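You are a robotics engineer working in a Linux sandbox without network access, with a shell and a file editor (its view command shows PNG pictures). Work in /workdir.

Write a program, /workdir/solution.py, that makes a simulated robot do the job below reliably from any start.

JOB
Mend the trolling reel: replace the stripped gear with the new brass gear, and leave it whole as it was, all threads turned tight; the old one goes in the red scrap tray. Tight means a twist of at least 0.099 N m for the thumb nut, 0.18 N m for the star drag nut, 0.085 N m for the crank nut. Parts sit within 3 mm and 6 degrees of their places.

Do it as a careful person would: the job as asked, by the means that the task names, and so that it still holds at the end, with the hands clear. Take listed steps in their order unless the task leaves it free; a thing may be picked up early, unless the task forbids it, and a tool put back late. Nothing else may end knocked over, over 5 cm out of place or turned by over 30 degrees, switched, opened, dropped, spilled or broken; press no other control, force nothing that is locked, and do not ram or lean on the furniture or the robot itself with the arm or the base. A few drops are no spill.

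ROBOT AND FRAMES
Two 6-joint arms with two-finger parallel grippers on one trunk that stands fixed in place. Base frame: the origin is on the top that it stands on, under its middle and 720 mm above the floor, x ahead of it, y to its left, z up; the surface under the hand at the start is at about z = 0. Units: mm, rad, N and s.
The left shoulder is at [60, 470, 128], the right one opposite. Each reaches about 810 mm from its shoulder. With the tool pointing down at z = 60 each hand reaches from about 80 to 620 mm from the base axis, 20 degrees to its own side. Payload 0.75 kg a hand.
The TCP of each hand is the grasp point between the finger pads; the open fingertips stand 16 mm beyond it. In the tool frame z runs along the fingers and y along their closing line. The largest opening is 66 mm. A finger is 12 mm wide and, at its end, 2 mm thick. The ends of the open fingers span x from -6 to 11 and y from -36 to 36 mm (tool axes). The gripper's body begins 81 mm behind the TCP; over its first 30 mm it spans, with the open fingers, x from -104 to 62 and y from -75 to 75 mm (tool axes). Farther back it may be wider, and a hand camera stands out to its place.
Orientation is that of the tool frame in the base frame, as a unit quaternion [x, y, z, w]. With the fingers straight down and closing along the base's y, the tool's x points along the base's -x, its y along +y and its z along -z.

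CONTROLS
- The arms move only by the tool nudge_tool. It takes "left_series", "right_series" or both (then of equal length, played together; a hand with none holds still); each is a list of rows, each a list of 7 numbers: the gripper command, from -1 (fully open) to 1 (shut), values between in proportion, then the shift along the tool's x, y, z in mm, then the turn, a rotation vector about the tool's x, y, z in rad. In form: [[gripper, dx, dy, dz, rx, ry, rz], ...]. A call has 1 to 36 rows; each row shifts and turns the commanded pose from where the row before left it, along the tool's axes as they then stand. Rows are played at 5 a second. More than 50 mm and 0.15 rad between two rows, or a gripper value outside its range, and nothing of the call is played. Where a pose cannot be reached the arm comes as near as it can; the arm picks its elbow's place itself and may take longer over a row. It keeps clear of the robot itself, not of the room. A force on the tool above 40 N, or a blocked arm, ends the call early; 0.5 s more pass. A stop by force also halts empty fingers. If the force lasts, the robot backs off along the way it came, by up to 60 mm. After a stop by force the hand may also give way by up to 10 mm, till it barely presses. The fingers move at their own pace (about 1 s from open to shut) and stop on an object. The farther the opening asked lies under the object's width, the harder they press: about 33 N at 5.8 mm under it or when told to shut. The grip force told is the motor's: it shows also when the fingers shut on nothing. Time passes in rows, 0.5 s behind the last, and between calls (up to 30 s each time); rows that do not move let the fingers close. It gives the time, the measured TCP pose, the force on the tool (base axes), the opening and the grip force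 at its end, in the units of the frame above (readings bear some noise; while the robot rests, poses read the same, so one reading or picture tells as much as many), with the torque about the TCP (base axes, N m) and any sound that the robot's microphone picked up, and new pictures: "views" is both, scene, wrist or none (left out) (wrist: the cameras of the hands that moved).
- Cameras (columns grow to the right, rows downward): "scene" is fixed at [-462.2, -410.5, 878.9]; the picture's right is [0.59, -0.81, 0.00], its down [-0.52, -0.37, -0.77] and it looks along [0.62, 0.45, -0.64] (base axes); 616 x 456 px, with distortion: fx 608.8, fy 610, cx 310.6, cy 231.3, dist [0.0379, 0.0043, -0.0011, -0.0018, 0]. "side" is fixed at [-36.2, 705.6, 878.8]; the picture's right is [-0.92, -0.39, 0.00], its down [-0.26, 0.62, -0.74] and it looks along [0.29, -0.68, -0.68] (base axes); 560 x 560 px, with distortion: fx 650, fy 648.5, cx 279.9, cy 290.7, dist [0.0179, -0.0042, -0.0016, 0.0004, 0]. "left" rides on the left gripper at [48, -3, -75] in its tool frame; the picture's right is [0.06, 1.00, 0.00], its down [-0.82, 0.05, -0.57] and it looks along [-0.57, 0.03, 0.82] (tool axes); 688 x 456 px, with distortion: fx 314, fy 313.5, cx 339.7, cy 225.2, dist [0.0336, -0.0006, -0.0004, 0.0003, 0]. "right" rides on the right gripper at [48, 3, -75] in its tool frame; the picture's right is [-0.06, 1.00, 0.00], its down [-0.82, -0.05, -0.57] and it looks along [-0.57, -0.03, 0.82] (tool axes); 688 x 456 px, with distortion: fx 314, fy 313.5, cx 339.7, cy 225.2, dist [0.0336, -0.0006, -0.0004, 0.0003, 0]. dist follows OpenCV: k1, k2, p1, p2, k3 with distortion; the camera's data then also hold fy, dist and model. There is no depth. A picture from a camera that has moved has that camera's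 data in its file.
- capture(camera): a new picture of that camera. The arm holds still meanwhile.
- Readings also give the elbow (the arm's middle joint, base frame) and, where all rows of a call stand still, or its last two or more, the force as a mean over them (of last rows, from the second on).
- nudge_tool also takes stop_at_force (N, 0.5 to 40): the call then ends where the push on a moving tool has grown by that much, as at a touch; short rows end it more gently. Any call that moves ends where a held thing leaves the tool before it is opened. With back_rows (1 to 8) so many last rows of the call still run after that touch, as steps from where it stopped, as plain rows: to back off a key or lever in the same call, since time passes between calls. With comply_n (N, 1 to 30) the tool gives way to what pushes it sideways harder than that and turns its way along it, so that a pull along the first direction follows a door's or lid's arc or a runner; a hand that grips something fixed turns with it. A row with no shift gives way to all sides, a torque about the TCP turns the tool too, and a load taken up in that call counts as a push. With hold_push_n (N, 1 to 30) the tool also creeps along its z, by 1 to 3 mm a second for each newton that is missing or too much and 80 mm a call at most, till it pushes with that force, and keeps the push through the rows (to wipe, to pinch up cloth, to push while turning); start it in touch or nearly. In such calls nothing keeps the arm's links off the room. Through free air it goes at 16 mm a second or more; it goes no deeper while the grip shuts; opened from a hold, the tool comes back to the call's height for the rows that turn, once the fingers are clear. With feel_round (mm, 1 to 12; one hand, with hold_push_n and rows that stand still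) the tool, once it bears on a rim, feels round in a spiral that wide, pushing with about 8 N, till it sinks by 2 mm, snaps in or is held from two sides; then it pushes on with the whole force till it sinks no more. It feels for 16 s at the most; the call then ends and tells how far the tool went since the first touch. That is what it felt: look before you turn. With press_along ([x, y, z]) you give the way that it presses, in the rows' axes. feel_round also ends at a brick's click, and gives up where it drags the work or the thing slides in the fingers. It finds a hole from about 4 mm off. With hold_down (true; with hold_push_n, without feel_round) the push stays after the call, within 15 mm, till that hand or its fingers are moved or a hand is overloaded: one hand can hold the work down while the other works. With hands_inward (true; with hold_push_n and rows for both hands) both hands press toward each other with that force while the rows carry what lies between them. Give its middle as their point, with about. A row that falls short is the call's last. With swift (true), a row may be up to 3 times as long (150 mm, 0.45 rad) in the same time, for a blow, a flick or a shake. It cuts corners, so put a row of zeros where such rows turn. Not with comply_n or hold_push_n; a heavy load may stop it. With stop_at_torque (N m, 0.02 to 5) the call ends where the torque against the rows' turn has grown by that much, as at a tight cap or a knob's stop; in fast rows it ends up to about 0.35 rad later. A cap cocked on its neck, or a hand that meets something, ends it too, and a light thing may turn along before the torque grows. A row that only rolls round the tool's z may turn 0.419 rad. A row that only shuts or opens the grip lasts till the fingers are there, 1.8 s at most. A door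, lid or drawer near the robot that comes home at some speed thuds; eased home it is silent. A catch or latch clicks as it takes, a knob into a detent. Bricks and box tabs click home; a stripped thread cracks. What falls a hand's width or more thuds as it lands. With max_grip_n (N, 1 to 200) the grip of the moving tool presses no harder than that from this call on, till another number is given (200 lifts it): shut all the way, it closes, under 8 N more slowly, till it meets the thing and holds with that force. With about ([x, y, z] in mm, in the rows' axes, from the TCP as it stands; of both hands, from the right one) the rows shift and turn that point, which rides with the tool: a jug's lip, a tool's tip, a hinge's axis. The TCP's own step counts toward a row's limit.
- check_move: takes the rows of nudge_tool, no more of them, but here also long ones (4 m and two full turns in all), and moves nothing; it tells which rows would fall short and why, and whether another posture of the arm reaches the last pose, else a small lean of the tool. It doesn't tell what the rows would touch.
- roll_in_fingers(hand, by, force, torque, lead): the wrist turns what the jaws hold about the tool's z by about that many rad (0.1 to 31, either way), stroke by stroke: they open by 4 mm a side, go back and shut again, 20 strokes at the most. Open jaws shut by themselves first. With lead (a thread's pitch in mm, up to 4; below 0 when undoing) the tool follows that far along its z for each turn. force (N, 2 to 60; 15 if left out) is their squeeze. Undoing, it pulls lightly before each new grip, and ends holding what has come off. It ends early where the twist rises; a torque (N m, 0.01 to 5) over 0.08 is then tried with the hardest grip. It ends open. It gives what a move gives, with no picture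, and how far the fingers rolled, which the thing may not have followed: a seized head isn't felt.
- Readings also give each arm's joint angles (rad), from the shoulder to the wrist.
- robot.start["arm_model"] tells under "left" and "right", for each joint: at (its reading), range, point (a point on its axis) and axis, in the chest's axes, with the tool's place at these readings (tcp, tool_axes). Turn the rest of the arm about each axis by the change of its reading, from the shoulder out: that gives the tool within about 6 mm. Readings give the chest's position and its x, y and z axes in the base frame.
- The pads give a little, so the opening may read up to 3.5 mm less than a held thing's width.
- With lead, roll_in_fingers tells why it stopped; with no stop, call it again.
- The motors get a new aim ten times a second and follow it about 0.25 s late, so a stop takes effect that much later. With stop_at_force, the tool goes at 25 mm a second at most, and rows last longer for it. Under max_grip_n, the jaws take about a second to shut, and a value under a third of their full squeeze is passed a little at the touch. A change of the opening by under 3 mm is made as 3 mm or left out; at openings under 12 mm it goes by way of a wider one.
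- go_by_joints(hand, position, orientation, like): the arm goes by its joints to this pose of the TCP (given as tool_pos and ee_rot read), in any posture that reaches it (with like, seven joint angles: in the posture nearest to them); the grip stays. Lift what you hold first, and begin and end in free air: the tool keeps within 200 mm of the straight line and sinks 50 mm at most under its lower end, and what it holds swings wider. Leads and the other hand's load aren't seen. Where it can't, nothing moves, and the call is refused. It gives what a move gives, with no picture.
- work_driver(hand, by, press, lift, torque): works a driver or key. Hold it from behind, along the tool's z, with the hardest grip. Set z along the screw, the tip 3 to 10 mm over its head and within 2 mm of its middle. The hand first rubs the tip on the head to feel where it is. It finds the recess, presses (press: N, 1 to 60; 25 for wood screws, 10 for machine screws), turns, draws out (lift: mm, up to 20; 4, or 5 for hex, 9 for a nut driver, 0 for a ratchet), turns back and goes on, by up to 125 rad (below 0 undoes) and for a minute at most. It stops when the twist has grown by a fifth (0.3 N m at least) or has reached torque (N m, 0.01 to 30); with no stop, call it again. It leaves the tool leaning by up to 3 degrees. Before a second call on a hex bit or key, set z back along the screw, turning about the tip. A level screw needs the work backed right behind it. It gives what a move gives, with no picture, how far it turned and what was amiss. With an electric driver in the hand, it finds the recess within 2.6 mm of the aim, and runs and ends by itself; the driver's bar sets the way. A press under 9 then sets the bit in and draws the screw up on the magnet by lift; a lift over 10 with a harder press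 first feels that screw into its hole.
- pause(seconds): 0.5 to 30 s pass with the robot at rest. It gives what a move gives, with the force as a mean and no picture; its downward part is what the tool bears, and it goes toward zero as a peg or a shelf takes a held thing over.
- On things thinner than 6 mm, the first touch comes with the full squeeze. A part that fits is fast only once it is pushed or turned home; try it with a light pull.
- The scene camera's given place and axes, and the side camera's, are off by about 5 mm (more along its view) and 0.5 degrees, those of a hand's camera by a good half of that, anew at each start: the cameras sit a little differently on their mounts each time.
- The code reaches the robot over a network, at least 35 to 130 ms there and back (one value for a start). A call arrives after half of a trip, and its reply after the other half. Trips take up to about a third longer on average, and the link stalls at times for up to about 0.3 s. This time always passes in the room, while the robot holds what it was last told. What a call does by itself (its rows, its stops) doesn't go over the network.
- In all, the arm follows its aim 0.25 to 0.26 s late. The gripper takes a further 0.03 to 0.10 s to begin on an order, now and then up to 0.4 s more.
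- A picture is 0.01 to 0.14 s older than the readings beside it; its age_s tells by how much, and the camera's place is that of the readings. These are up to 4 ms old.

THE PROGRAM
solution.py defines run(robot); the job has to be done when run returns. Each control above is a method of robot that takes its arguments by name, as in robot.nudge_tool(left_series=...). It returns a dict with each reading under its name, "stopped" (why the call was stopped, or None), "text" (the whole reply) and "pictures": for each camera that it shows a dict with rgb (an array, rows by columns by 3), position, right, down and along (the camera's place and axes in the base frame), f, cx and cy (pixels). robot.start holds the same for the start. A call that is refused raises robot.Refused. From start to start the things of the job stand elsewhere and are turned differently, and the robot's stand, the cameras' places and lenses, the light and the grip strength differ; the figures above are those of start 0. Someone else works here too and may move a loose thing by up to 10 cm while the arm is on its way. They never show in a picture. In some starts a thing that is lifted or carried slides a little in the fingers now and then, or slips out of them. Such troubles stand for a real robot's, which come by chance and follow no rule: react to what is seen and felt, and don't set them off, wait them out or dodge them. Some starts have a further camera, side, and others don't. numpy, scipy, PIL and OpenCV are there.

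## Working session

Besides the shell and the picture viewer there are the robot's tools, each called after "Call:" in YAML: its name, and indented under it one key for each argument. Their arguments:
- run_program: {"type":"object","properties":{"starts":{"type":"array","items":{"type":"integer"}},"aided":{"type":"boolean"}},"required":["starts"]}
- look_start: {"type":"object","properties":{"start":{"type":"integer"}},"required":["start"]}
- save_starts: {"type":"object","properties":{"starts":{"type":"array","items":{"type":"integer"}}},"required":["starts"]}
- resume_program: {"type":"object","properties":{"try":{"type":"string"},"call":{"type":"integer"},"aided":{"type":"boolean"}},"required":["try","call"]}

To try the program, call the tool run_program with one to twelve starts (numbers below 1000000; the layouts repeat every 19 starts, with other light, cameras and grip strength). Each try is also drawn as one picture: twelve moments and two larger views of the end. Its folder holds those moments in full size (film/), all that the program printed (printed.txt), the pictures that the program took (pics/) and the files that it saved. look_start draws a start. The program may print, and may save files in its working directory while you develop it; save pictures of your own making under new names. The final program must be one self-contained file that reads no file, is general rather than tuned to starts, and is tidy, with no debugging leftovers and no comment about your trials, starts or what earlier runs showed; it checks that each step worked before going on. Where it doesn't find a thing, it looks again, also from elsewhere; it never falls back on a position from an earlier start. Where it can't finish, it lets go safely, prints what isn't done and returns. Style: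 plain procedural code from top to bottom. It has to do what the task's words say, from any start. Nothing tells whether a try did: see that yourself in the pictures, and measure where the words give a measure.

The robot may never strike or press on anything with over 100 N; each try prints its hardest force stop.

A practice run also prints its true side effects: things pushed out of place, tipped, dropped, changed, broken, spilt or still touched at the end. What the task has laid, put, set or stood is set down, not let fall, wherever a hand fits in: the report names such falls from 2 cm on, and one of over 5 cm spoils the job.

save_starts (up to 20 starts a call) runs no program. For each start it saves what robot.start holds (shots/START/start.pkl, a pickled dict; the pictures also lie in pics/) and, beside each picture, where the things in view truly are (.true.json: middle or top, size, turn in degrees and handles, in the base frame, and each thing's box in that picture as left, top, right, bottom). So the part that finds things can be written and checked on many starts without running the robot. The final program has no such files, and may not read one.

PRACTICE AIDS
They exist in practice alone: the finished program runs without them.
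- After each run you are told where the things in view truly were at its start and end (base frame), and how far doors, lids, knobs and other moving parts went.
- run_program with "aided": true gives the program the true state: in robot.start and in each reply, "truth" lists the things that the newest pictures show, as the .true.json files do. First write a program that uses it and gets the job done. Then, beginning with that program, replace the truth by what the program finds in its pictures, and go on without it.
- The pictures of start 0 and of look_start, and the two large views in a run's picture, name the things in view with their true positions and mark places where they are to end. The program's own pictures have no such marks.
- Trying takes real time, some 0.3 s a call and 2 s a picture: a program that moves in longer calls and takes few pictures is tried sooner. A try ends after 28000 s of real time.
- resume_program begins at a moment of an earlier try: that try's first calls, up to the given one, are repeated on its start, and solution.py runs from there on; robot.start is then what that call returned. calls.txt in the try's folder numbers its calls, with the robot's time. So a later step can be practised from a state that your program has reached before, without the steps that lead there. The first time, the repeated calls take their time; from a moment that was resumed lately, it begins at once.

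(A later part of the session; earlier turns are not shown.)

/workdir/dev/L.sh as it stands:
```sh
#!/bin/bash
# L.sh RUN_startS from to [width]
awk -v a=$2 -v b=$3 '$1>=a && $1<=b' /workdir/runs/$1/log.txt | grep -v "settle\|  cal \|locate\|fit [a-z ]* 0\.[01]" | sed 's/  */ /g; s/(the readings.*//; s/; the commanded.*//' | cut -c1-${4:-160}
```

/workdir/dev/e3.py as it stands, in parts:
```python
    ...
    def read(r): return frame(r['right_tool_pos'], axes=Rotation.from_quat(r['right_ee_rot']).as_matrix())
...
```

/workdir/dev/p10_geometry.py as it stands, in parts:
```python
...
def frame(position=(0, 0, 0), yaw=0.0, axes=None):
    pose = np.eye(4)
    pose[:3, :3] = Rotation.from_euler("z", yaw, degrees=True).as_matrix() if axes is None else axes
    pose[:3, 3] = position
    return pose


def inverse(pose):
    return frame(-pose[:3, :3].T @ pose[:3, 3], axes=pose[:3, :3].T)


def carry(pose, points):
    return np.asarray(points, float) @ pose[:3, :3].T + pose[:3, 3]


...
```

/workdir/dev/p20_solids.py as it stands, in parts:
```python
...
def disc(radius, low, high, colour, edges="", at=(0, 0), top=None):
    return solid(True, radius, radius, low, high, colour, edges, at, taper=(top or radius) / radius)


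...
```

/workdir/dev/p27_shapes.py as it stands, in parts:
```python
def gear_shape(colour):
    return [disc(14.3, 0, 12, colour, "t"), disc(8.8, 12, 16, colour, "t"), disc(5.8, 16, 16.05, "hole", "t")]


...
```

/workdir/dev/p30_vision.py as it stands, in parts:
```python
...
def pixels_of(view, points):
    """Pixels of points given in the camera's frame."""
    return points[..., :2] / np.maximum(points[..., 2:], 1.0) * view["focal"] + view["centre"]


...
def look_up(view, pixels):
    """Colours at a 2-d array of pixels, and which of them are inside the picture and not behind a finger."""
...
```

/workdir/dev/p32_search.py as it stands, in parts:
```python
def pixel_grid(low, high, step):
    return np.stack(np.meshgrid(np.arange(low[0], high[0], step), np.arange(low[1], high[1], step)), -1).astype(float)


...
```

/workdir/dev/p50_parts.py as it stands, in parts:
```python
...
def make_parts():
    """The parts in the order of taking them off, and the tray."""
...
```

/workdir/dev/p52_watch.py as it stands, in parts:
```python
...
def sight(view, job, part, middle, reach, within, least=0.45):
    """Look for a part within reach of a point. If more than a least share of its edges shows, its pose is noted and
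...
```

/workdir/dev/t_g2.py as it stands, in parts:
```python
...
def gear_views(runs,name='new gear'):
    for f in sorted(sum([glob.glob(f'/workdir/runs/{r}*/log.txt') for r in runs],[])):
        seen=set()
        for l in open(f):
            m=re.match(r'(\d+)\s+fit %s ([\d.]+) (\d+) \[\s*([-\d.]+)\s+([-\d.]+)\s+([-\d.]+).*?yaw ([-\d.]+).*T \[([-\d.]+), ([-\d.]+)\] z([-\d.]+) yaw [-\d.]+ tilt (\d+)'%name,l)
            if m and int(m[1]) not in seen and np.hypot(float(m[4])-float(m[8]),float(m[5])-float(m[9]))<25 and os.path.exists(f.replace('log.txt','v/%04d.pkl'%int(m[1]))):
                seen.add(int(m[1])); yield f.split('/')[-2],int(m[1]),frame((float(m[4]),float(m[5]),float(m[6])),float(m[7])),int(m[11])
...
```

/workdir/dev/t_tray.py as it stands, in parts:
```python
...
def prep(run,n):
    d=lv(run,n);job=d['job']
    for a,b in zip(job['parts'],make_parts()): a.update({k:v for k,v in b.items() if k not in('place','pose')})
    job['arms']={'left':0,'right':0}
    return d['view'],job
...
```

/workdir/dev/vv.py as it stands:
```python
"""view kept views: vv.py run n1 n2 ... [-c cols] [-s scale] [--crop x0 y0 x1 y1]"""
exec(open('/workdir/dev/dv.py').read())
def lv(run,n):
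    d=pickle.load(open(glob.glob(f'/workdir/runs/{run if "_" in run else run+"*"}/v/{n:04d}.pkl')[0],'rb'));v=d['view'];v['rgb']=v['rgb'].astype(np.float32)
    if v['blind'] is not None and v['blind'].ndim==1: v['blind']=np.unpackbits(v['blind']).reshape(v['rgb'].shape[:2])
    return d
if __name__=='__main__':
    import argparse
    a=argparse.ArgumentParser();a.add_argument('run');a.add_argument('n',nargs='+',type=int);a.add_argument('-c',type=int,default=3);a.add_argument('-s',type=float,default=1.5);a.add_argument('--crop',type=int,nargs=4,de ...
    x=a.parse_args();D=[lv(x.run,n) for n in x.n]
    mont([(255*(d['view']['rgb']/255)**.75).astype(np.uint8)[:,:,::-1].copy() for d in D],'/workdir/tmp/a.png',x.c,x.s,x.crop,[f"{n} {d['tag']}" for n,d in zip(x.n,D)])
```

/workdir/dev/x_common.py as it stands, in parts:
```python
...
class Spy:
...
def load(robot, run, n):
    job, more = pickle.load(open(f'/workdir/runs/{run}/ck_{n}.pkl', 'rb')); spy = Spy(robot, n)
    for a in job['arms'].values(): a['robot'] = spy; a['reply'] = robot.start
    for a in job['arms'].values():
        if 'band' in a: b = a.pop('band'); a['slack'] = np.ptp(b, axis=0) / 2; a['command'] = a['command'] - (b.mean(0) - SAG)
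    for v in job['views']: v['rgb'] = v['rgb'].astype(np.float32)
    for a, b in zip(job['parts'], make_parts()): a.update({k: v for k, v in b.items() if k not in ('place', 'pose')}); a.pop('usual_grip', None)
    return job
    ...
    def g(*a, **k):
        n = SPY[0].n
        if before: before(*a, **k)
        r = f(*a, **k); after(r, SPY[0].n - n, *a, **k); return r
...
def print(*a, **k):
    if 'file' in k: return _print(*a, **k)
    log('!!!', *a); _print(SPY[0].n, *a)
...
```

View /workdir/tmp/a.png

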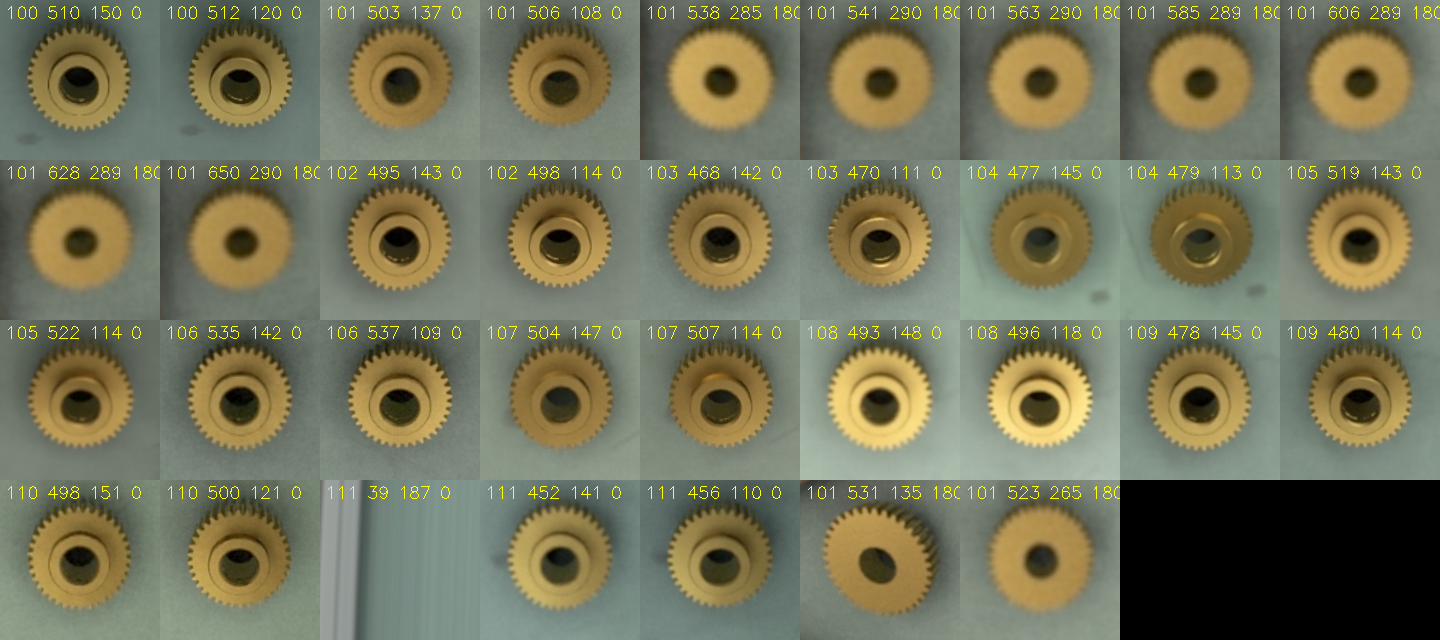

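```bash
cd /workdir && cat > tmp/t.py <<'EOF'
exec(open('/workdir/dev/t_g2.py').read().rsplit("if __name__",1)[0])
G=[g for g in gear_views(['038','029']) if g[2][2,3]<5 and g[1]>60]+[('038_start101',531,frame((40,-99.5,0)),180),('038_start101',523,frame((11,-143.6,0)),180)]
# far upright views: the survey's
far=[]
for f in sorted(glob.glob('/workdir/runs/038*/ck_*.pkl')):
    job,more=pickle.load(open(f,'rb'))
    if more!=('survey',): continue
    for v in job['views']:
        if v['blind'] is None: continue
        v['rgb']=v['rgb'].astype(np.float32);g=job['parts'][7];c=carry(inverse(v['pose']),g['pose'][:3,3]);p=pixels_of(v,c)
        if c[2]>50 and look_up(v,p[None,None]+pixel_grid((-20,-20),(21,21),10))[1].all(): far.append((v,job,g['pose'],f[-22:-10]))
def both(v,job,pose,r):
    part=job['parts'][7];out=[]
    for S in (gear_shape('gold'),[disc(8.8,0,4,'gold'),disc(14.3,4,16,'gold','t'),disc(r,16,16.05,'hole','t')]):
        q=dict(part,shape=S,pose=pose);out.append(sight(v,dict(job,parts=[q if p is part else p for p in job['parts']]),q,pose[:3,3]*(1,1,0),10,0,0.0))
    return out
for r in (4.8,5.1):
    print('r',r)
    R=[]
    for run,n,pose,tilt in G:
        v,job=prep(run,n);R.append((tilt,carry(inverse(v['pose']),pose[:3,3])[2],*both(v,job,pose,r)))
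    for v,job,pose,t in far:
        for a,b in zip(job['parts'],make_parts()): a.update({k:x for k,x in b.items() if k not in('place','pose')})
        job['arms']={'left':0,'right':0};R.append((0,carry(inverse(v['pose']),pose[:3,3])[2],*both(v,job,pose,r)))
    R=np.array(R)
    for nm,m in (('up near',(R[:,0]<90)&(R[:,1]<180)),('up far',(R[:,0]<90)&(R[:,1]>180)),('down',R[:,0]>90)):
        print(nm,' '.join('%d/%d'%(100*a,100*b) for a,b in R[m,2:]))
EOF
python3 tmp/t.py
```

```text
r 4.8
up near 79/50 70/38 83/64 78/68 81/53 72/60 83/53 79/60 73/55 67/51 77/49 65/45 82/50 70/46 77/58 65/57 64/51 65/48 64/50 72/53 82/68 72/63 80/65 71/64 79/62 68/61 77/63 69/68 71/61 62/49 81/56 69/63 76/52 70/59 49/62 48/51 69/53 71/46 80/52 71/58 77/59 75/54 72/50 69/49 69/60 60/60 86/53 87/56 80/54 74/44
up far 94/81 88/71 94/84 67/79 71/82 85/71 86/78 92/86 83/66 84/66 87/71 80/70 44/68 78/80 60/72 64/61 85/90 87/77 84/73 82/64 84/73 90/82 82/76 81/86 51/77 89/78 82/72 81/63 81/77
down 43/92 55/92 50/89 57/92 55/89 48/84 55/92 31/64 51/82
r 5.1
up near 79/50 70/39 83/62 78/62 81/56 72/55 83/56 79/58 73/59 67/45 77/47 65/56 82/53 70/40 77/64 65/54 64/51 65/55 64/55 72/50 82/68 72/60 80/68 71/60 79/64 68/51 77/67 69/67 71/47 62/44 81/62 69/62 76/54 70/57 49/54 48/46 69/51 71/47 80/57 71/52 77/66 75/51 72/50 69/43 69/55 60/57 86/56 87/46 80/45 74/45
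up far 94/82 88/75 94/88 67/79 71/82 85/74 86/70 92/91 83/69 84/76 87/62 80/77 44/62 78/88 60/72 64/71 85/100 87/71 84/74 82/66 84/68 90/75 82/80 81/89 51/77 89/85 82/70 81/70 81/78
down 43/85 55/92 50/92 57/92 55/89 48/84 55/92 31/76 51/82
```

```bash
cd /workdir && awk '$1>=733 && $1<=746' runs/038_start108/log.txt | cut -c1-200; grep -n "star drag" runs/038_start108/log.txt | head -20 | cut -c1-170; grep -c "out of reach" runs/038*/log.txt runs/029*/log.txt | grep -v ":0"
```

```text
735    twists 13/14.2 11/14.2 14/14.2 22/14.2 26/14.2 25/14.2
735 < tighten 25 True
736 < screw_down 55 None
736 > check_seated thumb nut right
738    cal True 0.84 255 [-0.3 -0.1 -0.1  0.5 -0.1  0. ] err [ 0.1 -0.5  0.2  0.3  0.3  3.4] [ 8.4 12.6  0. ] [ 0.1  0.1 -0.  -0.2 -0.2  0. ]
738    fit thumb nut 1.00 21 [ 137.8 -128.9  103.6] yaw 64.3 lean 0.0 by [-0.2  0.1 -0.4] T [133.0, -141.0] z104.0 yaw 88.0 tilt 0
738    on pin True match 0.87
738 < check_seated 2 None
738 CHECKPOINT refit thumb nut t 1536.5 20:42
738 > pick_up star drag nut right
744    locate [(0.89, [210.0, -345.0], -30), (-1.0, [196.0, -360.0], -48)]
744    fit star drag nut 0.77 139 [ 209.6 -344.5   -0. ] yaw -30.3 lean 0.1 by [-0.   0.  -0.1] T [202.0, -357.0] z0.0 yaw 150.0 tilt 0
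745    # nudge_tool right hand out of reach, approached as far as the arm can: row 2 (row 2: the arm would meet the robot's body; short by 4.0 mm and 0.0 rad)
746    # nudge_tool right hand out of reach, approached as far as the arm can: row 1 (row 1: the arm would meet the robot's body; short by 9.0 mm and 0.017 rad)
111:140 > take_off star drag nut right
113:144    fit star drag nut 0.63 80 [110.2 -98.  115.3] yaw -54.2 lean 0.1 by [ 0.2  0.  -0.7] T [105.0, -112.0] z116.0 yaw -90.0 tilt 0
117:148    fit star drag nut 0.63 128 [109.9 -97.9 115.8] yaw -54.0 lean 0.2 by [-0.1  0.1  0.4] T [105.0, -112.0] z116.0 yaw -90.0 tilt 0
121:153    fit star drag nut 0.62 146 [109.9 -97.7 115.9] yaw -54.0 lean 0.2 by [-0.1  0.3  0.1] T [105.0, -112.0] z116.0 yaw -90.0 tilt 0
128:162    fit star drag nut 0.69 153 [109.9 -97.9 116.8] yaw -41.6 lean 0.3 by [-0.1  0.1  0.1] T [103.0, -111.0] z117.0 yaw -150.0 tilt 0
135:170    fit star drag nut 0.69 152 [109.9 -97.9 117.8] yaw -41.3 lean 0.3 by [-0.1  0.1  0.2] T [103.0, -108.0] z118.0 yaw 139.0 tilt 0
142:178    fit star drag nut 0.69 159 [109.9 -97.8 118.9] yaw -42.0 lean 0.3 by [-0.1  0.2  0.3] T [106.0, -108.0] z119.0 yaw 66.0 tilt 0
149:187    fit star drag nut 0.68 147 [109.9 -97.9 119.8] yaw -41.9 lean 0.3 by [-0.1  0.1  0.1] T [107.0, -110.0] z120.0 yaw -6.0 tilt 0
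156:196    fit star drag nut 0.72 161 [109.9 -97.9 120.7] yaw -41.4 lean 0.3 by [-0.1  0.1  0.1] T [105.0, -112.0] z121.0 yaw -77.0 tilt 0
163:206    fit star drag nut 0.71 162 [109.9 -97.8 121.9] yaw -41.8 lean 0.3 by [-0.1  0.2  0.4] T [103.0, -111.0] z122.0 yaw -150.0 tilt 0
170:215    fit star drag nut 0.76 177 [109.9 -97.8 122.9] yaw -41.4 lean 0.2 by [-0.1  0.2  0.2] T [103.0, -108.0] z123.0 yaw 139.0 tilt 0
180:225 > set_down star drag nut right
181:230    fit star drag nut 0.78 189 [ 209.8 -345.    43.6] yaw -30.8 lean 1.5 by [ 0.1 -0.6  0.1] T [201.0, -357.0] z42.0 yaw 149.0 tilt 2
188:238    fit star drag nut 0.80 167 [ 210.6 -344.7    0. ] yaw -30.4 lean 0.1 by [ 0.5  0.2 -0. ] T [202.0, -357.0] z0.0 yaw 150.0 tilt 0
190:238 CHECKPOINT park star drag nut t 453.6 20:27
581:738 > pick_up star drag nut right
583:744    fit star drag nut 0.77 139 [ 209.6 -344.5   -0. ] yaw -30.3 lean 0.1 by [-0.   0.  -0.1] T [202.0, -357.0] z0.0 yaw 150.0 tilt 0
591:750    fit star drag nut 0.81 188 [ 210.1 -345.    -0. ] yaw -30.5 lean 0.1 by [ 0.4 -0.5 -0. ] T [202.0, -357.0] z0.0 yaw 150.0 tilt 0
604:762 !!! Trouble: the fingers did not close on the star drag nut.
607:765 > search star drag nut
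runs/038_start108/log.txt:15
```

```bash
cd /workdir && for x in "105 405 430" "105 565 582" "102 795 810" "109 565 580" "100 918 945"; do set -- $x; echo == $1; dev/L.sh 038_start$1 $2 $3 150 | grep "fit\|!!!\|search\|grip t"; done
```

```text
== 105
405 grip t 810.0 tip [126. 24.4 127.1] yaw -110.1 lean 1.4 w 14.3 33.2 F [3.1, 12.5, 4.1] Tz 0.01 q6 -2.92
409 fit thumb nut 0.62 15 [ 222.8 -106.6 41.7] yaw -150.1 lean 0.3 by [-0.3 -0.3 -0. ] T [229.0, -111.0] z41.0 yaw 44.0 tilt 0
417 !!! Trouble: the thumb nut does not stand where it should.
420 > search thumb nut
424 fit thumb nut 0.80 16 [ 223.8 -104.7 0. ] yaw -150.0 lean 0.0 by [-1. 0.9 0. ] T [231.0, -110.0] z0.0 yaw 44.0 tilt 0
424 < search 4 bench [ 223.8 -104.7 0. ] yaw -150.0 lean 0.0
428 fit side cover 0.88 160 [97.9 -6.3 83.8] yaw -0.1 lean 0.2 by [-0.1 -0.3 -0.2] T [125.0, -10.0] z84.0 yaw -90.0 tilt 0
== 105
566 fit new gear 0.54 61 [97.9 -6.1 85.4] yaw -0.0 lean 0.0 by [-0.1 -0.1 1.4] T [105.0, -10.0] z84.0 yaw -83.0 tilt 0
566 CHECKPOINT refit new gear t 1118.7 20:36
572 !!! Trouble: the side cover does not stand where it should.
575 > search side cover
579 fit side cover 0.57 62 [ 235.1 -282.9 0. ] yaw 151.7 lean 0.0 by [-0.7 -1.3 0. ] T [224.0, -279.0] z0.0 yaw -119.0 tilt 0
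579 fit side cover 0.54 61 [ 236.6 -279.4 0. ] yaw 162.7 lean 0.0 by [-0.9 -1.6 0. ] T [224.0, -279.0] z0.0 yaw -119.0 tilt 0
579 fit side cover 0.47 55 [ 237.5 -274.3 -0. ] yaw 177.6 lean 0.0 by [-0.9 -0.6 -0. ] T [224.0, -279.0] z0.0 yaw -119.0 tilt 0
579 fit side cover 0.47 56 [ 237.3 -271.1 0. ] yaw -173.5 lean 0.0 by [-1. -1.6 0. ] T [224.0, -279.0] z0.0 yaw -119.0 tilt 0
579 fit side cover 0.53 62 [ 236.6 -267.8 0. ] yaw -163.5 lean 0.0 by [-0.8 -2.3 0. ] T [224.0, -279.0] z0.0 yaw -119.0 tilt 0
579 fit side cover 0.53 61 [ 234.6 -263.1 0. ] yaw -148.9 lean 0.0 by [-1.1 -1.5 0. ] T [224.0, -279.0] z0.0 yaw -119.0 tilt 0
579 fit side cover 0.51 59 [ 231.7 -259.3 0. ] yaw -135.2 lean 0.0 by [-1.6 -1.1 0. ] T [224.0, -279.0] z0.0 yaw -119.0 tilt 0
579 fit side cover 0.51 59 [ 228.1 -256.5 0. ] yaw -122.1 lean 0.0 by [-2.1 -1. 0. ] T [224.0, -279.0] z0.0 yaw -119.0 tilt 0
579 fit side cover 0.52 59 [ 225. -254.9 -0. ] yaw -112.1 lean 0.0 by [-1.5 -1.5 -0. ] T [224.0, -279.0] z0.0 yaw -119.0 tilt 0
579 fit side cover 0.51 58 [ 223.2 -254.2 0. ] yaw -106.6 lean 0.0 by [ 0.7 -2.2 0. ] T [224.0, -279.0] z0.0 yaw -119.0 tilt 0
579 fit side cover 0.52 59 [ 217.9 -253.4 0. ] yaw -91.3 lean 0.0 by [-0.4 -1.8 0. ] T [224.0, -279.0] z0.0 yaw -119.0 tilt 0
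579 fit side cover 0.52 59 [ 212.5 -254. -0. ] yaw -75.5 lean 0.0 by [-1.7 -1.9 -0. ] T [224.0, -279.0] z0.0 yaw -119.0 tilt 0
579 fit side cover 0.55 61 [ 209. -255.3 0. ] yaw -64.9 lean 0.0 by [-1.3 -1.9 0. ] T [224.0, -279.0] z0.0 yaw -119.0 tilt 0
579 fit side cover 0.53 58 [ 206.5 -256.7 0. ] yaw -56.9 lean 0.0 by [-0.1 -1.1 0. ] T [224.0, -279.0] z0.0 yaw -119.0 tilt 0
579 fit side cover 0.91 94 [ 199.9 -263.9 -0. ] yaw -28.5 lean 0.0 by [-3.7 -5.5 -0. ] T [224.0, -279.0] z0.0 yaw -119.0 tilt 0
579 fit side cover 0.90 93 [ 199.8 -263.9 -0. ] yaw -28.3 lean 0.0 by [-1.3 -2.2 -0. ] T [224.0, -279.0] z0.0 yaw -119.0 tilt 0
579 fit side cover 0.89 92 [ 199.8 -264. -0. ] yaw -28.1 lean 0.0 by [ 0.4 1.6 -0. ] T [224.0, -279.0] z0.0 yaw -119.0 tilt 0
579 fit side cover 0.68 61 [ 197.5 -272. 0. ] yaw -4.2 lean 0.0 by [-1. -2.3 0. ] T [224.0, -279.0] z0.0 yaw -119.0 tilt 0
579 fit side cover 0.70 60 [ 197.5 -273.7 0. ] yaw 0.7 lean 0.0 by [-1.1 0.2 0. ] T [224.0, -279.0] z0.0 yaw -119.0 tilt 0
579 fit side cover 0.74 56 [ 198.3 -279.2 0. ] yaw 16.7 lean 0.0 by [-1.1 -1.3 0. ] T [224.0, -279.0] z0.0 yaw -119.0 tilt 0
579 fit side cover 0.75 58 [ 200. -283.1 -0. ] yaw 28.9 lean 0.0 by [-1.2 -1.4 -0. ] T [224.0, -279.0] z0.0 yaw -119.0 tilt 0
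579 fit side cover 0.73 59 [ 203.3 -287.5 0. ] yaw 45.0 lean 0.0 by [-0.3 -2.5 0. ] T [224.0, -279.0] z0.0 yaw -119.0 tilt 0
579 fit side cover 0.70 56 [ 205.8 -289.6 0. ] yaw 54.2 lean 0.0 by [-1. -1.8 0. ] T [224.0, -279.0] z0.0 yaw -119.0 tilt 0
579 fit side cover 0.74 59 [ 211.3 -292.4 0. ] yaw 72.0 lean 0.0 by [ 0.9 -2.5 0. ] T [224.0, -279.0] z0.0 yaw -119.0 tilt 0
579 fit side cover 0.78 62 [ 213.5 -293. 0. ] yaw 78.7 lean 0.0 by [-0.8 -1.8 0. ] T [224.0, -279.0] z0.0 yaw -119.0 tilt 0
579 fit side cover 0.72 56 [ 216.5 -293.4 -0. ] yaw 87.2 lean 0.0 by [-2. -1.7 -0. ] T [224.0, -279.0] z0.0 yaw -119.0 tilt 0
579 fit side cover 0.74 58 [ 222.5 -292.7 -0. ] yaw 104.7 lean 0.0 by [-0.1 -1.5 -0. ] T [224.0, -279.0] z0.0 yaw -119.0 tilt 0
579 fit side cover 0.72 64 [ 227.7 -290.6 -0. ] yaw 120.8 lean 0.0 by [ 1.1 -0.7 -0. ] T [224.0, -279.0] z0.0 yaw -119.0 tilt 0
579 fit side cover 0.74 67 [ 228. -290.4 0. ] yaw 121.8 lean 0.0 by [-2.3 -2.6 0. ] T [224.0, -279.0] z0.0 yaw -119.0 tilt 0
579 fit side cover 0.59 60 [ 232.5 -286.6 0. ] yaw 138.9 lean 0.0 by [-0.8 -1.6 0. ] T [224.0, -279.0] z0.0 yaw -119.0 tilt 0
579 fit side cover 0.57 62 [ 235.1 -282.9 0. ] yaw 151.7 lean 0.0 by [-0.7 -1.3 0. ] T [224.0, -279.0] z0.0 yaw -119.0 tilt 0
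579 < search 4 bench [ 199.9 -263.9 -0. ] yaw -28.5 lean 0.0
== 102
800 !!! Trouble: the star drag nut does not stand where it should.
803 > search star drag nut
== 109
570 !!! Trouble: the thumb nut does not stand where it should.
573 > search thumb nut
577 fit thumb nut 0.80 16 [ 313.3 -268.3 -0. ] yaw 60.2 lean 0.0 by [ 0.3 0.5 -0. ] T [316.0, -265.0] z0.0 yaw -104.0 tilt 0
577 fit thumb nut 0.38 11 [ 152.5 -224.6 -0. ] yaw 60.2 lean 0.0 by [ 1. 0.4 -0. ] T [214.0, -146.0] z0.0 yaw -100.0 tilt 0
577 < search 4 bench [ 313.3 -268.3 -0. ] yaw 60.2 lean 0.0
== 100
926 grip t 1914.2 tip [ 167.6 -326.7 0.1] yaw 59.4 lean 0.3 w 18.6 33.2 F [-1.0, -1.3, 0.9] Tz 0.12 q6 -0.10
928 !!! Trouble: the crank has slipped out of the fingers.
931 > search crank
935 fit crank 0.83 29 [ 154.2 -307.3 0.8] yaw -178.3 lean 1.6 by [0.9 1.3 0.8] T [133.0, -302.0] z-1.0 yaw -88.0 tilt 93
935 < search 4 bench [ 154.2 -307.3 0.8] yaw -178.3 lean 0.0
940 fit crank 0.71 75 [ 154.7 -307.4 0.4] yaw -177.9 lean 0.3 by [-0.5 0.3 -0.4] T [133.0, -302.0] z-1.0 yaw -88.0 tilt 93
942 fit crank 0.55 113 [ 155.9 -306.6 0.6] yaw -176.6 lean 1.0 by [0.3 0.8 0.2] T [133.0, -302.0] z-1.0 yaw -88.0 tilt 93
945 grip t 1948.0 tip [ 132.9 -263.2 3.9] yaw -176.9 lean 40.2 w 16.4 33.7 F [2.5, -0.6, 0.0] Tz 0.23 q6 -0.67
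```

```bash
cd /workdir && python3 dev/vv.py 038_start105 417 424 -s 1 && cp tmp/a.png tmp/b1.png && python3 dev/vv.py 038_start109 570 577 -s 1 && cp tmp/a.png tmp/b2.png && python3 dev/vv.py 038_start102 800 807 -s 1; python3 -c "
import cv2,numpy as np
a=[cv2.imread('/workdir/tmp/'+n+'.png')[:260,:680] for n in ('b1','b2','a')]
cv2.imwrite('/workdir/tmp/a.png',np.vstack([np.hstack(a[:2]),np.hstack([a[2],a[2]*0])]))"; awk '$1==417' runs/038_start105/log.txt | cut -c1-150; awk '$1==570' runs/038_start109/log.txt | cut -c1-150; grep "fit thumb" runs/038_start109/log.txt | sed -n '1,40p' | grep " -\?0\.[0-9 ]*\] yaw" | cut -c1-150; grep "fit star" runs/038_start102/log.txt | awk '$1>200 && $1<830' | cut -c1-150
```

```text
417    locate [(0.84, [225.0, -105.0], -150), (0.03, [239.0, -90.0], -150)]
417    fit thumb nut 0.17 8 [ 226.9 -105.1    0.8] yaw -150.0 lean 0.0 by [ 2.1  0.4 -0. ] T [231.0, -110.0] z0.0 yaw 44.0 tilt 0
417 !!! Trouble: the thumb nut does not stand where it should.
417 > free_hand
570    locate [(0.02, [233.0, -214.0], 60), (0.02, [239.0, -234.0], 60)]
570 !!! Trouble: the thumb nut does not stand where it should.
570 > free_hand
316    fit thumb nut 1.00 20 [ 210.8 -149.1   -0.5] yaw 60.1 lean 0.0 by [-0.1 -0.3 -0. ] T [214.0, -146.0] z0.0 yaw -100.0 tilt 0
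388    fit thumb nut 1.00 20 [ 225.9 -224.3   -0.1] yaw 60.2 lean 0.0 by [-0.2 -0.3 -0. ] T [229.0, -221.0] z0.0 yaw -103.0 tilt 0
577    fit thumb nut 0.80 16 [ 313.3 -268.3   -0. ] yaw 60.2 lean 0.0 by [ 0.3  0.5 -0. ] T [316.0, -265.0] z0.0 yaw -104.0 tilt 0
577    fit thumb nut 0.38 11 [ 152.5 -224.6   -0. ] yaw 60.2 lean 0.0 by [ 1.   0.4 -0. ] T [214.0, -146.0] z0.0 yaw -100.0 tilt 0
582    fit thumb nut 0.75 15 [ 313.1 -267.9   -0. ] yaw 80.2 lean 0.0 by [-0.4  0.2 -0. ] T [316.0, -265.0] z0.0 yaw -104.0 tilt 0
585    fit thumb nut 1.00 23 [ 313.1 -268.1   -0. ] yaw 80.2 lean 0.0 by [-0.  -0.1 -0. ] T [316.0, -265.0] z0.0 yaw -104.0 tilt 0
666    fit thumb nut 0.75 15 [ 210.9 -149.2   -0.5] yaw 60.1 lean 0.0 by [-0.  -0.1 -0. ] T [214.0, -146.0] z0.0 yaw -100.0 tilt 0
669    fit thumb nut 1.00 22 [ 210.9 -149.2   -0.5] yaw 60.1 lean 0.0 by [ 0. -0. -0.] T [214.0, -146.0] z0.0 yaw -100.0 tilt 0
201    fit star drag nut 0.78 184 [105.9 -93.8 121.7] yaw -40.7 lean 0.2 by [-0.1  0.2  0.2] T [103.0, -111.0] z122.0 yaw -149.0 tilt 0
209    fit star drag nut 0.84 201 [105.9 -93.9 122.6] yaw -41.8 lean 0.3 by [-0.1  0.1  0.2] T [103.0, -108.0] z123.0 yaw 138.0 tilt 0
222    fit star drag nut 0.76 191 [ 271.  -134.4   45.4] yaw 89.7 lean 0.4 by [-0.  -0.3 -0.5] T [270.0, -153.0] z46.0 yaw -90.0 tilt 0
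230    fit star drag nut 0.82 182 [ 269.6 -135.    -0.6] yaw 90.3 lean 0.1 by [-0.  -0.2 -0. ] T [268.0, -154.0] z0.0 yaw -90.0 tilt 0
813    fit star drag nut 0.91 61 [ 233.  -205.2   -0. ] yaw 88.3 lean 0.0 by [ 0.3  0.5 -0. ] T [232.0, -224.0] z0.0 yaw -92.0 tilt 0
818    fit star drag nut 0.87 157 [ 233.  -205.    -0.1] yaw -55.6 lean 0.1 by [-0.1  0.1 -0.1] T [232.0, -224.0] z0.0 yaw -92.0 tilt 0
820    fit star drag nut 0.89 212 [ 233.5 -205.2   -0.1] yaw -55.8 lean 0.1 by [ 0.5 -0.2 -0. ] T [232.0, -224.0] z0.0 yaw -92.0 tilt 0
828    fit star drag nut 0.83 205 [106.6 -94.9 187.8] yaw -125.5 lean 0.5 by [-0.2 -0.3  0.1] T [103.0, -112.0] z188.0 yaw -162.0 tilt 0
```

View /workdir/tmp/a.png

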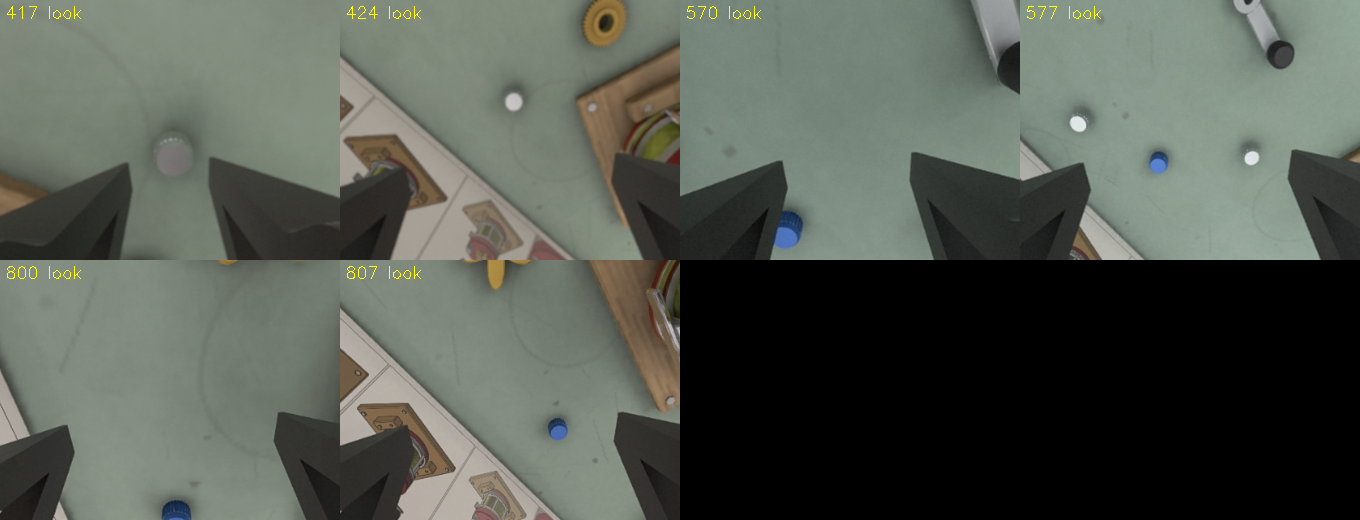

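```bash
cd /workdir && python3 dev/stats.py 038 | head -28; grep -h "twists" runs/038*/log.txt | wc -l; for f in runs/038*/log.txt; do awk '/> tighten/{name=$4" "$5} /twists/{n++; last=$0} /< tighten/{split(last,a,"twists"); k=split(a[2],b," "); printf "%s:%d[%s %s %s %s]%s ", substr(name,1,5), n, b[k-3],b[k-2],b[k-1],b[k], ($5=="True"?"":"FALSE"); n=0} END{print ""}' $f | sed 's#/[0-9.]*##g'; done
```

```text
pin: match share dz
  crank          n= 47 | 0.67 0.68 0.71 0.74 0.76 | 0.72 0.79 0.86 0.90 0.92 | 0.10 0.16 0.50 0.90 2.00
  star drag nut  n=219 | 0.76 0.80 0.83 0.86 0.88 | 0.50 0.55 0.67 0.78 0.84 | -1.20 -0.60 -0.20 0.20 0.40
  side cover     n= 47 | 0.70 0.71 0.75 0.90 0.91 | 0.79 0.85 0.90 0.93 0.96 | -0.40 -0.30 -0.20 0.10 0.50
  new gear       n= 11 | 0.63 0.66 0.68 0.70 0.70 | 0.54 0.56 0.67 0.71 0.80 | -1.00 -0.70 0.20 1.00 1.40
  thumb nut      n= 22 | 0.86 0.87 0.90 0.92 0.93 | 1.00 1.00 1.00 1.00 1.00 | -1.00 -0.70 -0.30 0.60 1.10
  crank nut      n= 11 | 0.74 0.75 0.77 0.80 0.81 | 0.44 0.46 0.60 0.67 0.73 | -0.80 -0.80 -0.60 -0.20 -0.20
held: share dz
  crank nut      n= 34 | 0.42 0.50 0.65 0.74 0.80 | -1.70 -1.57 -0.55 -0.03 0.60
  crank          n= 50 | 0.55 0.80 0.86 0.91 0.94 | -0.80 0.19 1.20 1.81 2.20
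  star drag nut  n= 48 | 0.55 0.66 0.85 0.89 0.91 | -2.30 -0.73 -0.10 0.40 1.60
  thumb nut      n= 77 | 0.38 0.56 0.75 0.95 1.00 | -1.40 -0.70 0.00 0.84 4.00
  side cover     n= 56 | 0.64 0.76 0.83 0.90 0.93 | -0.60 -0.05 1.00 1.90 2.90
  old gear       n= 20 | 0.34 0.40 0.49 0.55 0.65 | -1.30 -0.64 -0.05 0.71 1.30
  new gear       n= 34 | 0.66 0.68 0.74 0.78 0.81 | -1.70 -1.24 -0.40 0.37 0.70
sight: match share
  scrap tray     n= 30 | 0.00 0.75 0.82 0.85 0.93 | 0.10 0.41 0.60 0.88 0.99
  new gear       n= 37 | 0.00 0.78 0.84 0.87 0.93 | 0.43 0.51 0.71 0.85 0.93
  crank nut      n= 28 | 0.83 0.84 0.88 0.91 0.94 | 0.60 0.68 0.81 0.85 0.87
  crank          n= 31 | 0.44 0.63 0.67 0.70 0.72 | 0.52 0.68 0.75 0.86 0.89
  star drag nut  n= 25 | 0.86 0.87 0.89 0.91 0.91 | 0.62 0.65 0.74 0.83 0.86
  thumb nut      n= 58 | 0.83 0.85 0.88 0.90 0.92 | 0.17 0.70 1.00 1.00 1.00
  side cover     n=143 | 0.00 0.00 0.00 0.87 0.93 | 0.47 0.57 0.80 0.94 0.98
  old gear       n= 28 | 0.79 0.83 0.86 0.87 0.90 | 0.43 0.48 0.55 0.65 0.70
false: match share
  scrap tray     n= 68 | 0.00 0.00 0.58 0.74 0.84 | 0.00 0.00 0.00 0.44 0.63
  new gear       n= 38 | 0.00 0.00 0.00 0.81 0.89 | 0.00 0.00 0.00 0.72 0.87
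  crank          n=  9 | 0.43 0.47 0.67 0.74 0.76 | 0.55 0.68 0.73 0.81 0.83
53
thumb:1[25 24 20 12] thumb:2[16 18 17 28] star :1[28 30 38 36] crank:1[16 18 21 22] 

thumb:1[21 17 25 21] thumb:3[17 22 24 28] star :1[25 31 31 35] crank:3[17 17 23 23] 
thumb:1[19 22 22 20] thumb:1[15 18 25 23] star :1[26 30 31 33] crank:1[20 19 15 24] 
thumb:1[17 22 21 22] thumb:1[22 22 23 21] star :1[24 26 28 36] crank:1[20 20 17 23] 
thumb:1[21 26 22 28] thumb:1[23 22 27 21] star :1[28 31 36 40] crank:1[20 18 20 26] 
thumb:2[20 20 23 23] thumb:2[21 23 21 22] star :1[25 33 36 42] crank:1[20 27 31 24] 
thumb:1[20 21 21 23] thumb:1[20 22 28 30] star :1[25 28 30 36] crank:1[22 19 18 21] 
thumb:1[20 22 19 24] thumb:2[14 22 26 25] star :1[24 32 33 38] crank:1[20 21 20 18] 
thumb:1[19 18 19 23] thumb:1[21 21 16 21] star :1[30 28 36 37] crank:1[21 18 17 21] 
thumb:1[22 21 28 23] thumb:2[16 22 20 28] star :1[24 30 31 36] crank:1[22 18 20 21] 
thumb:1[22 22 19 17] thumb:1[18 23 22 28] star :1[24 27 41 38] crank:1[16 22 19 20] 
```

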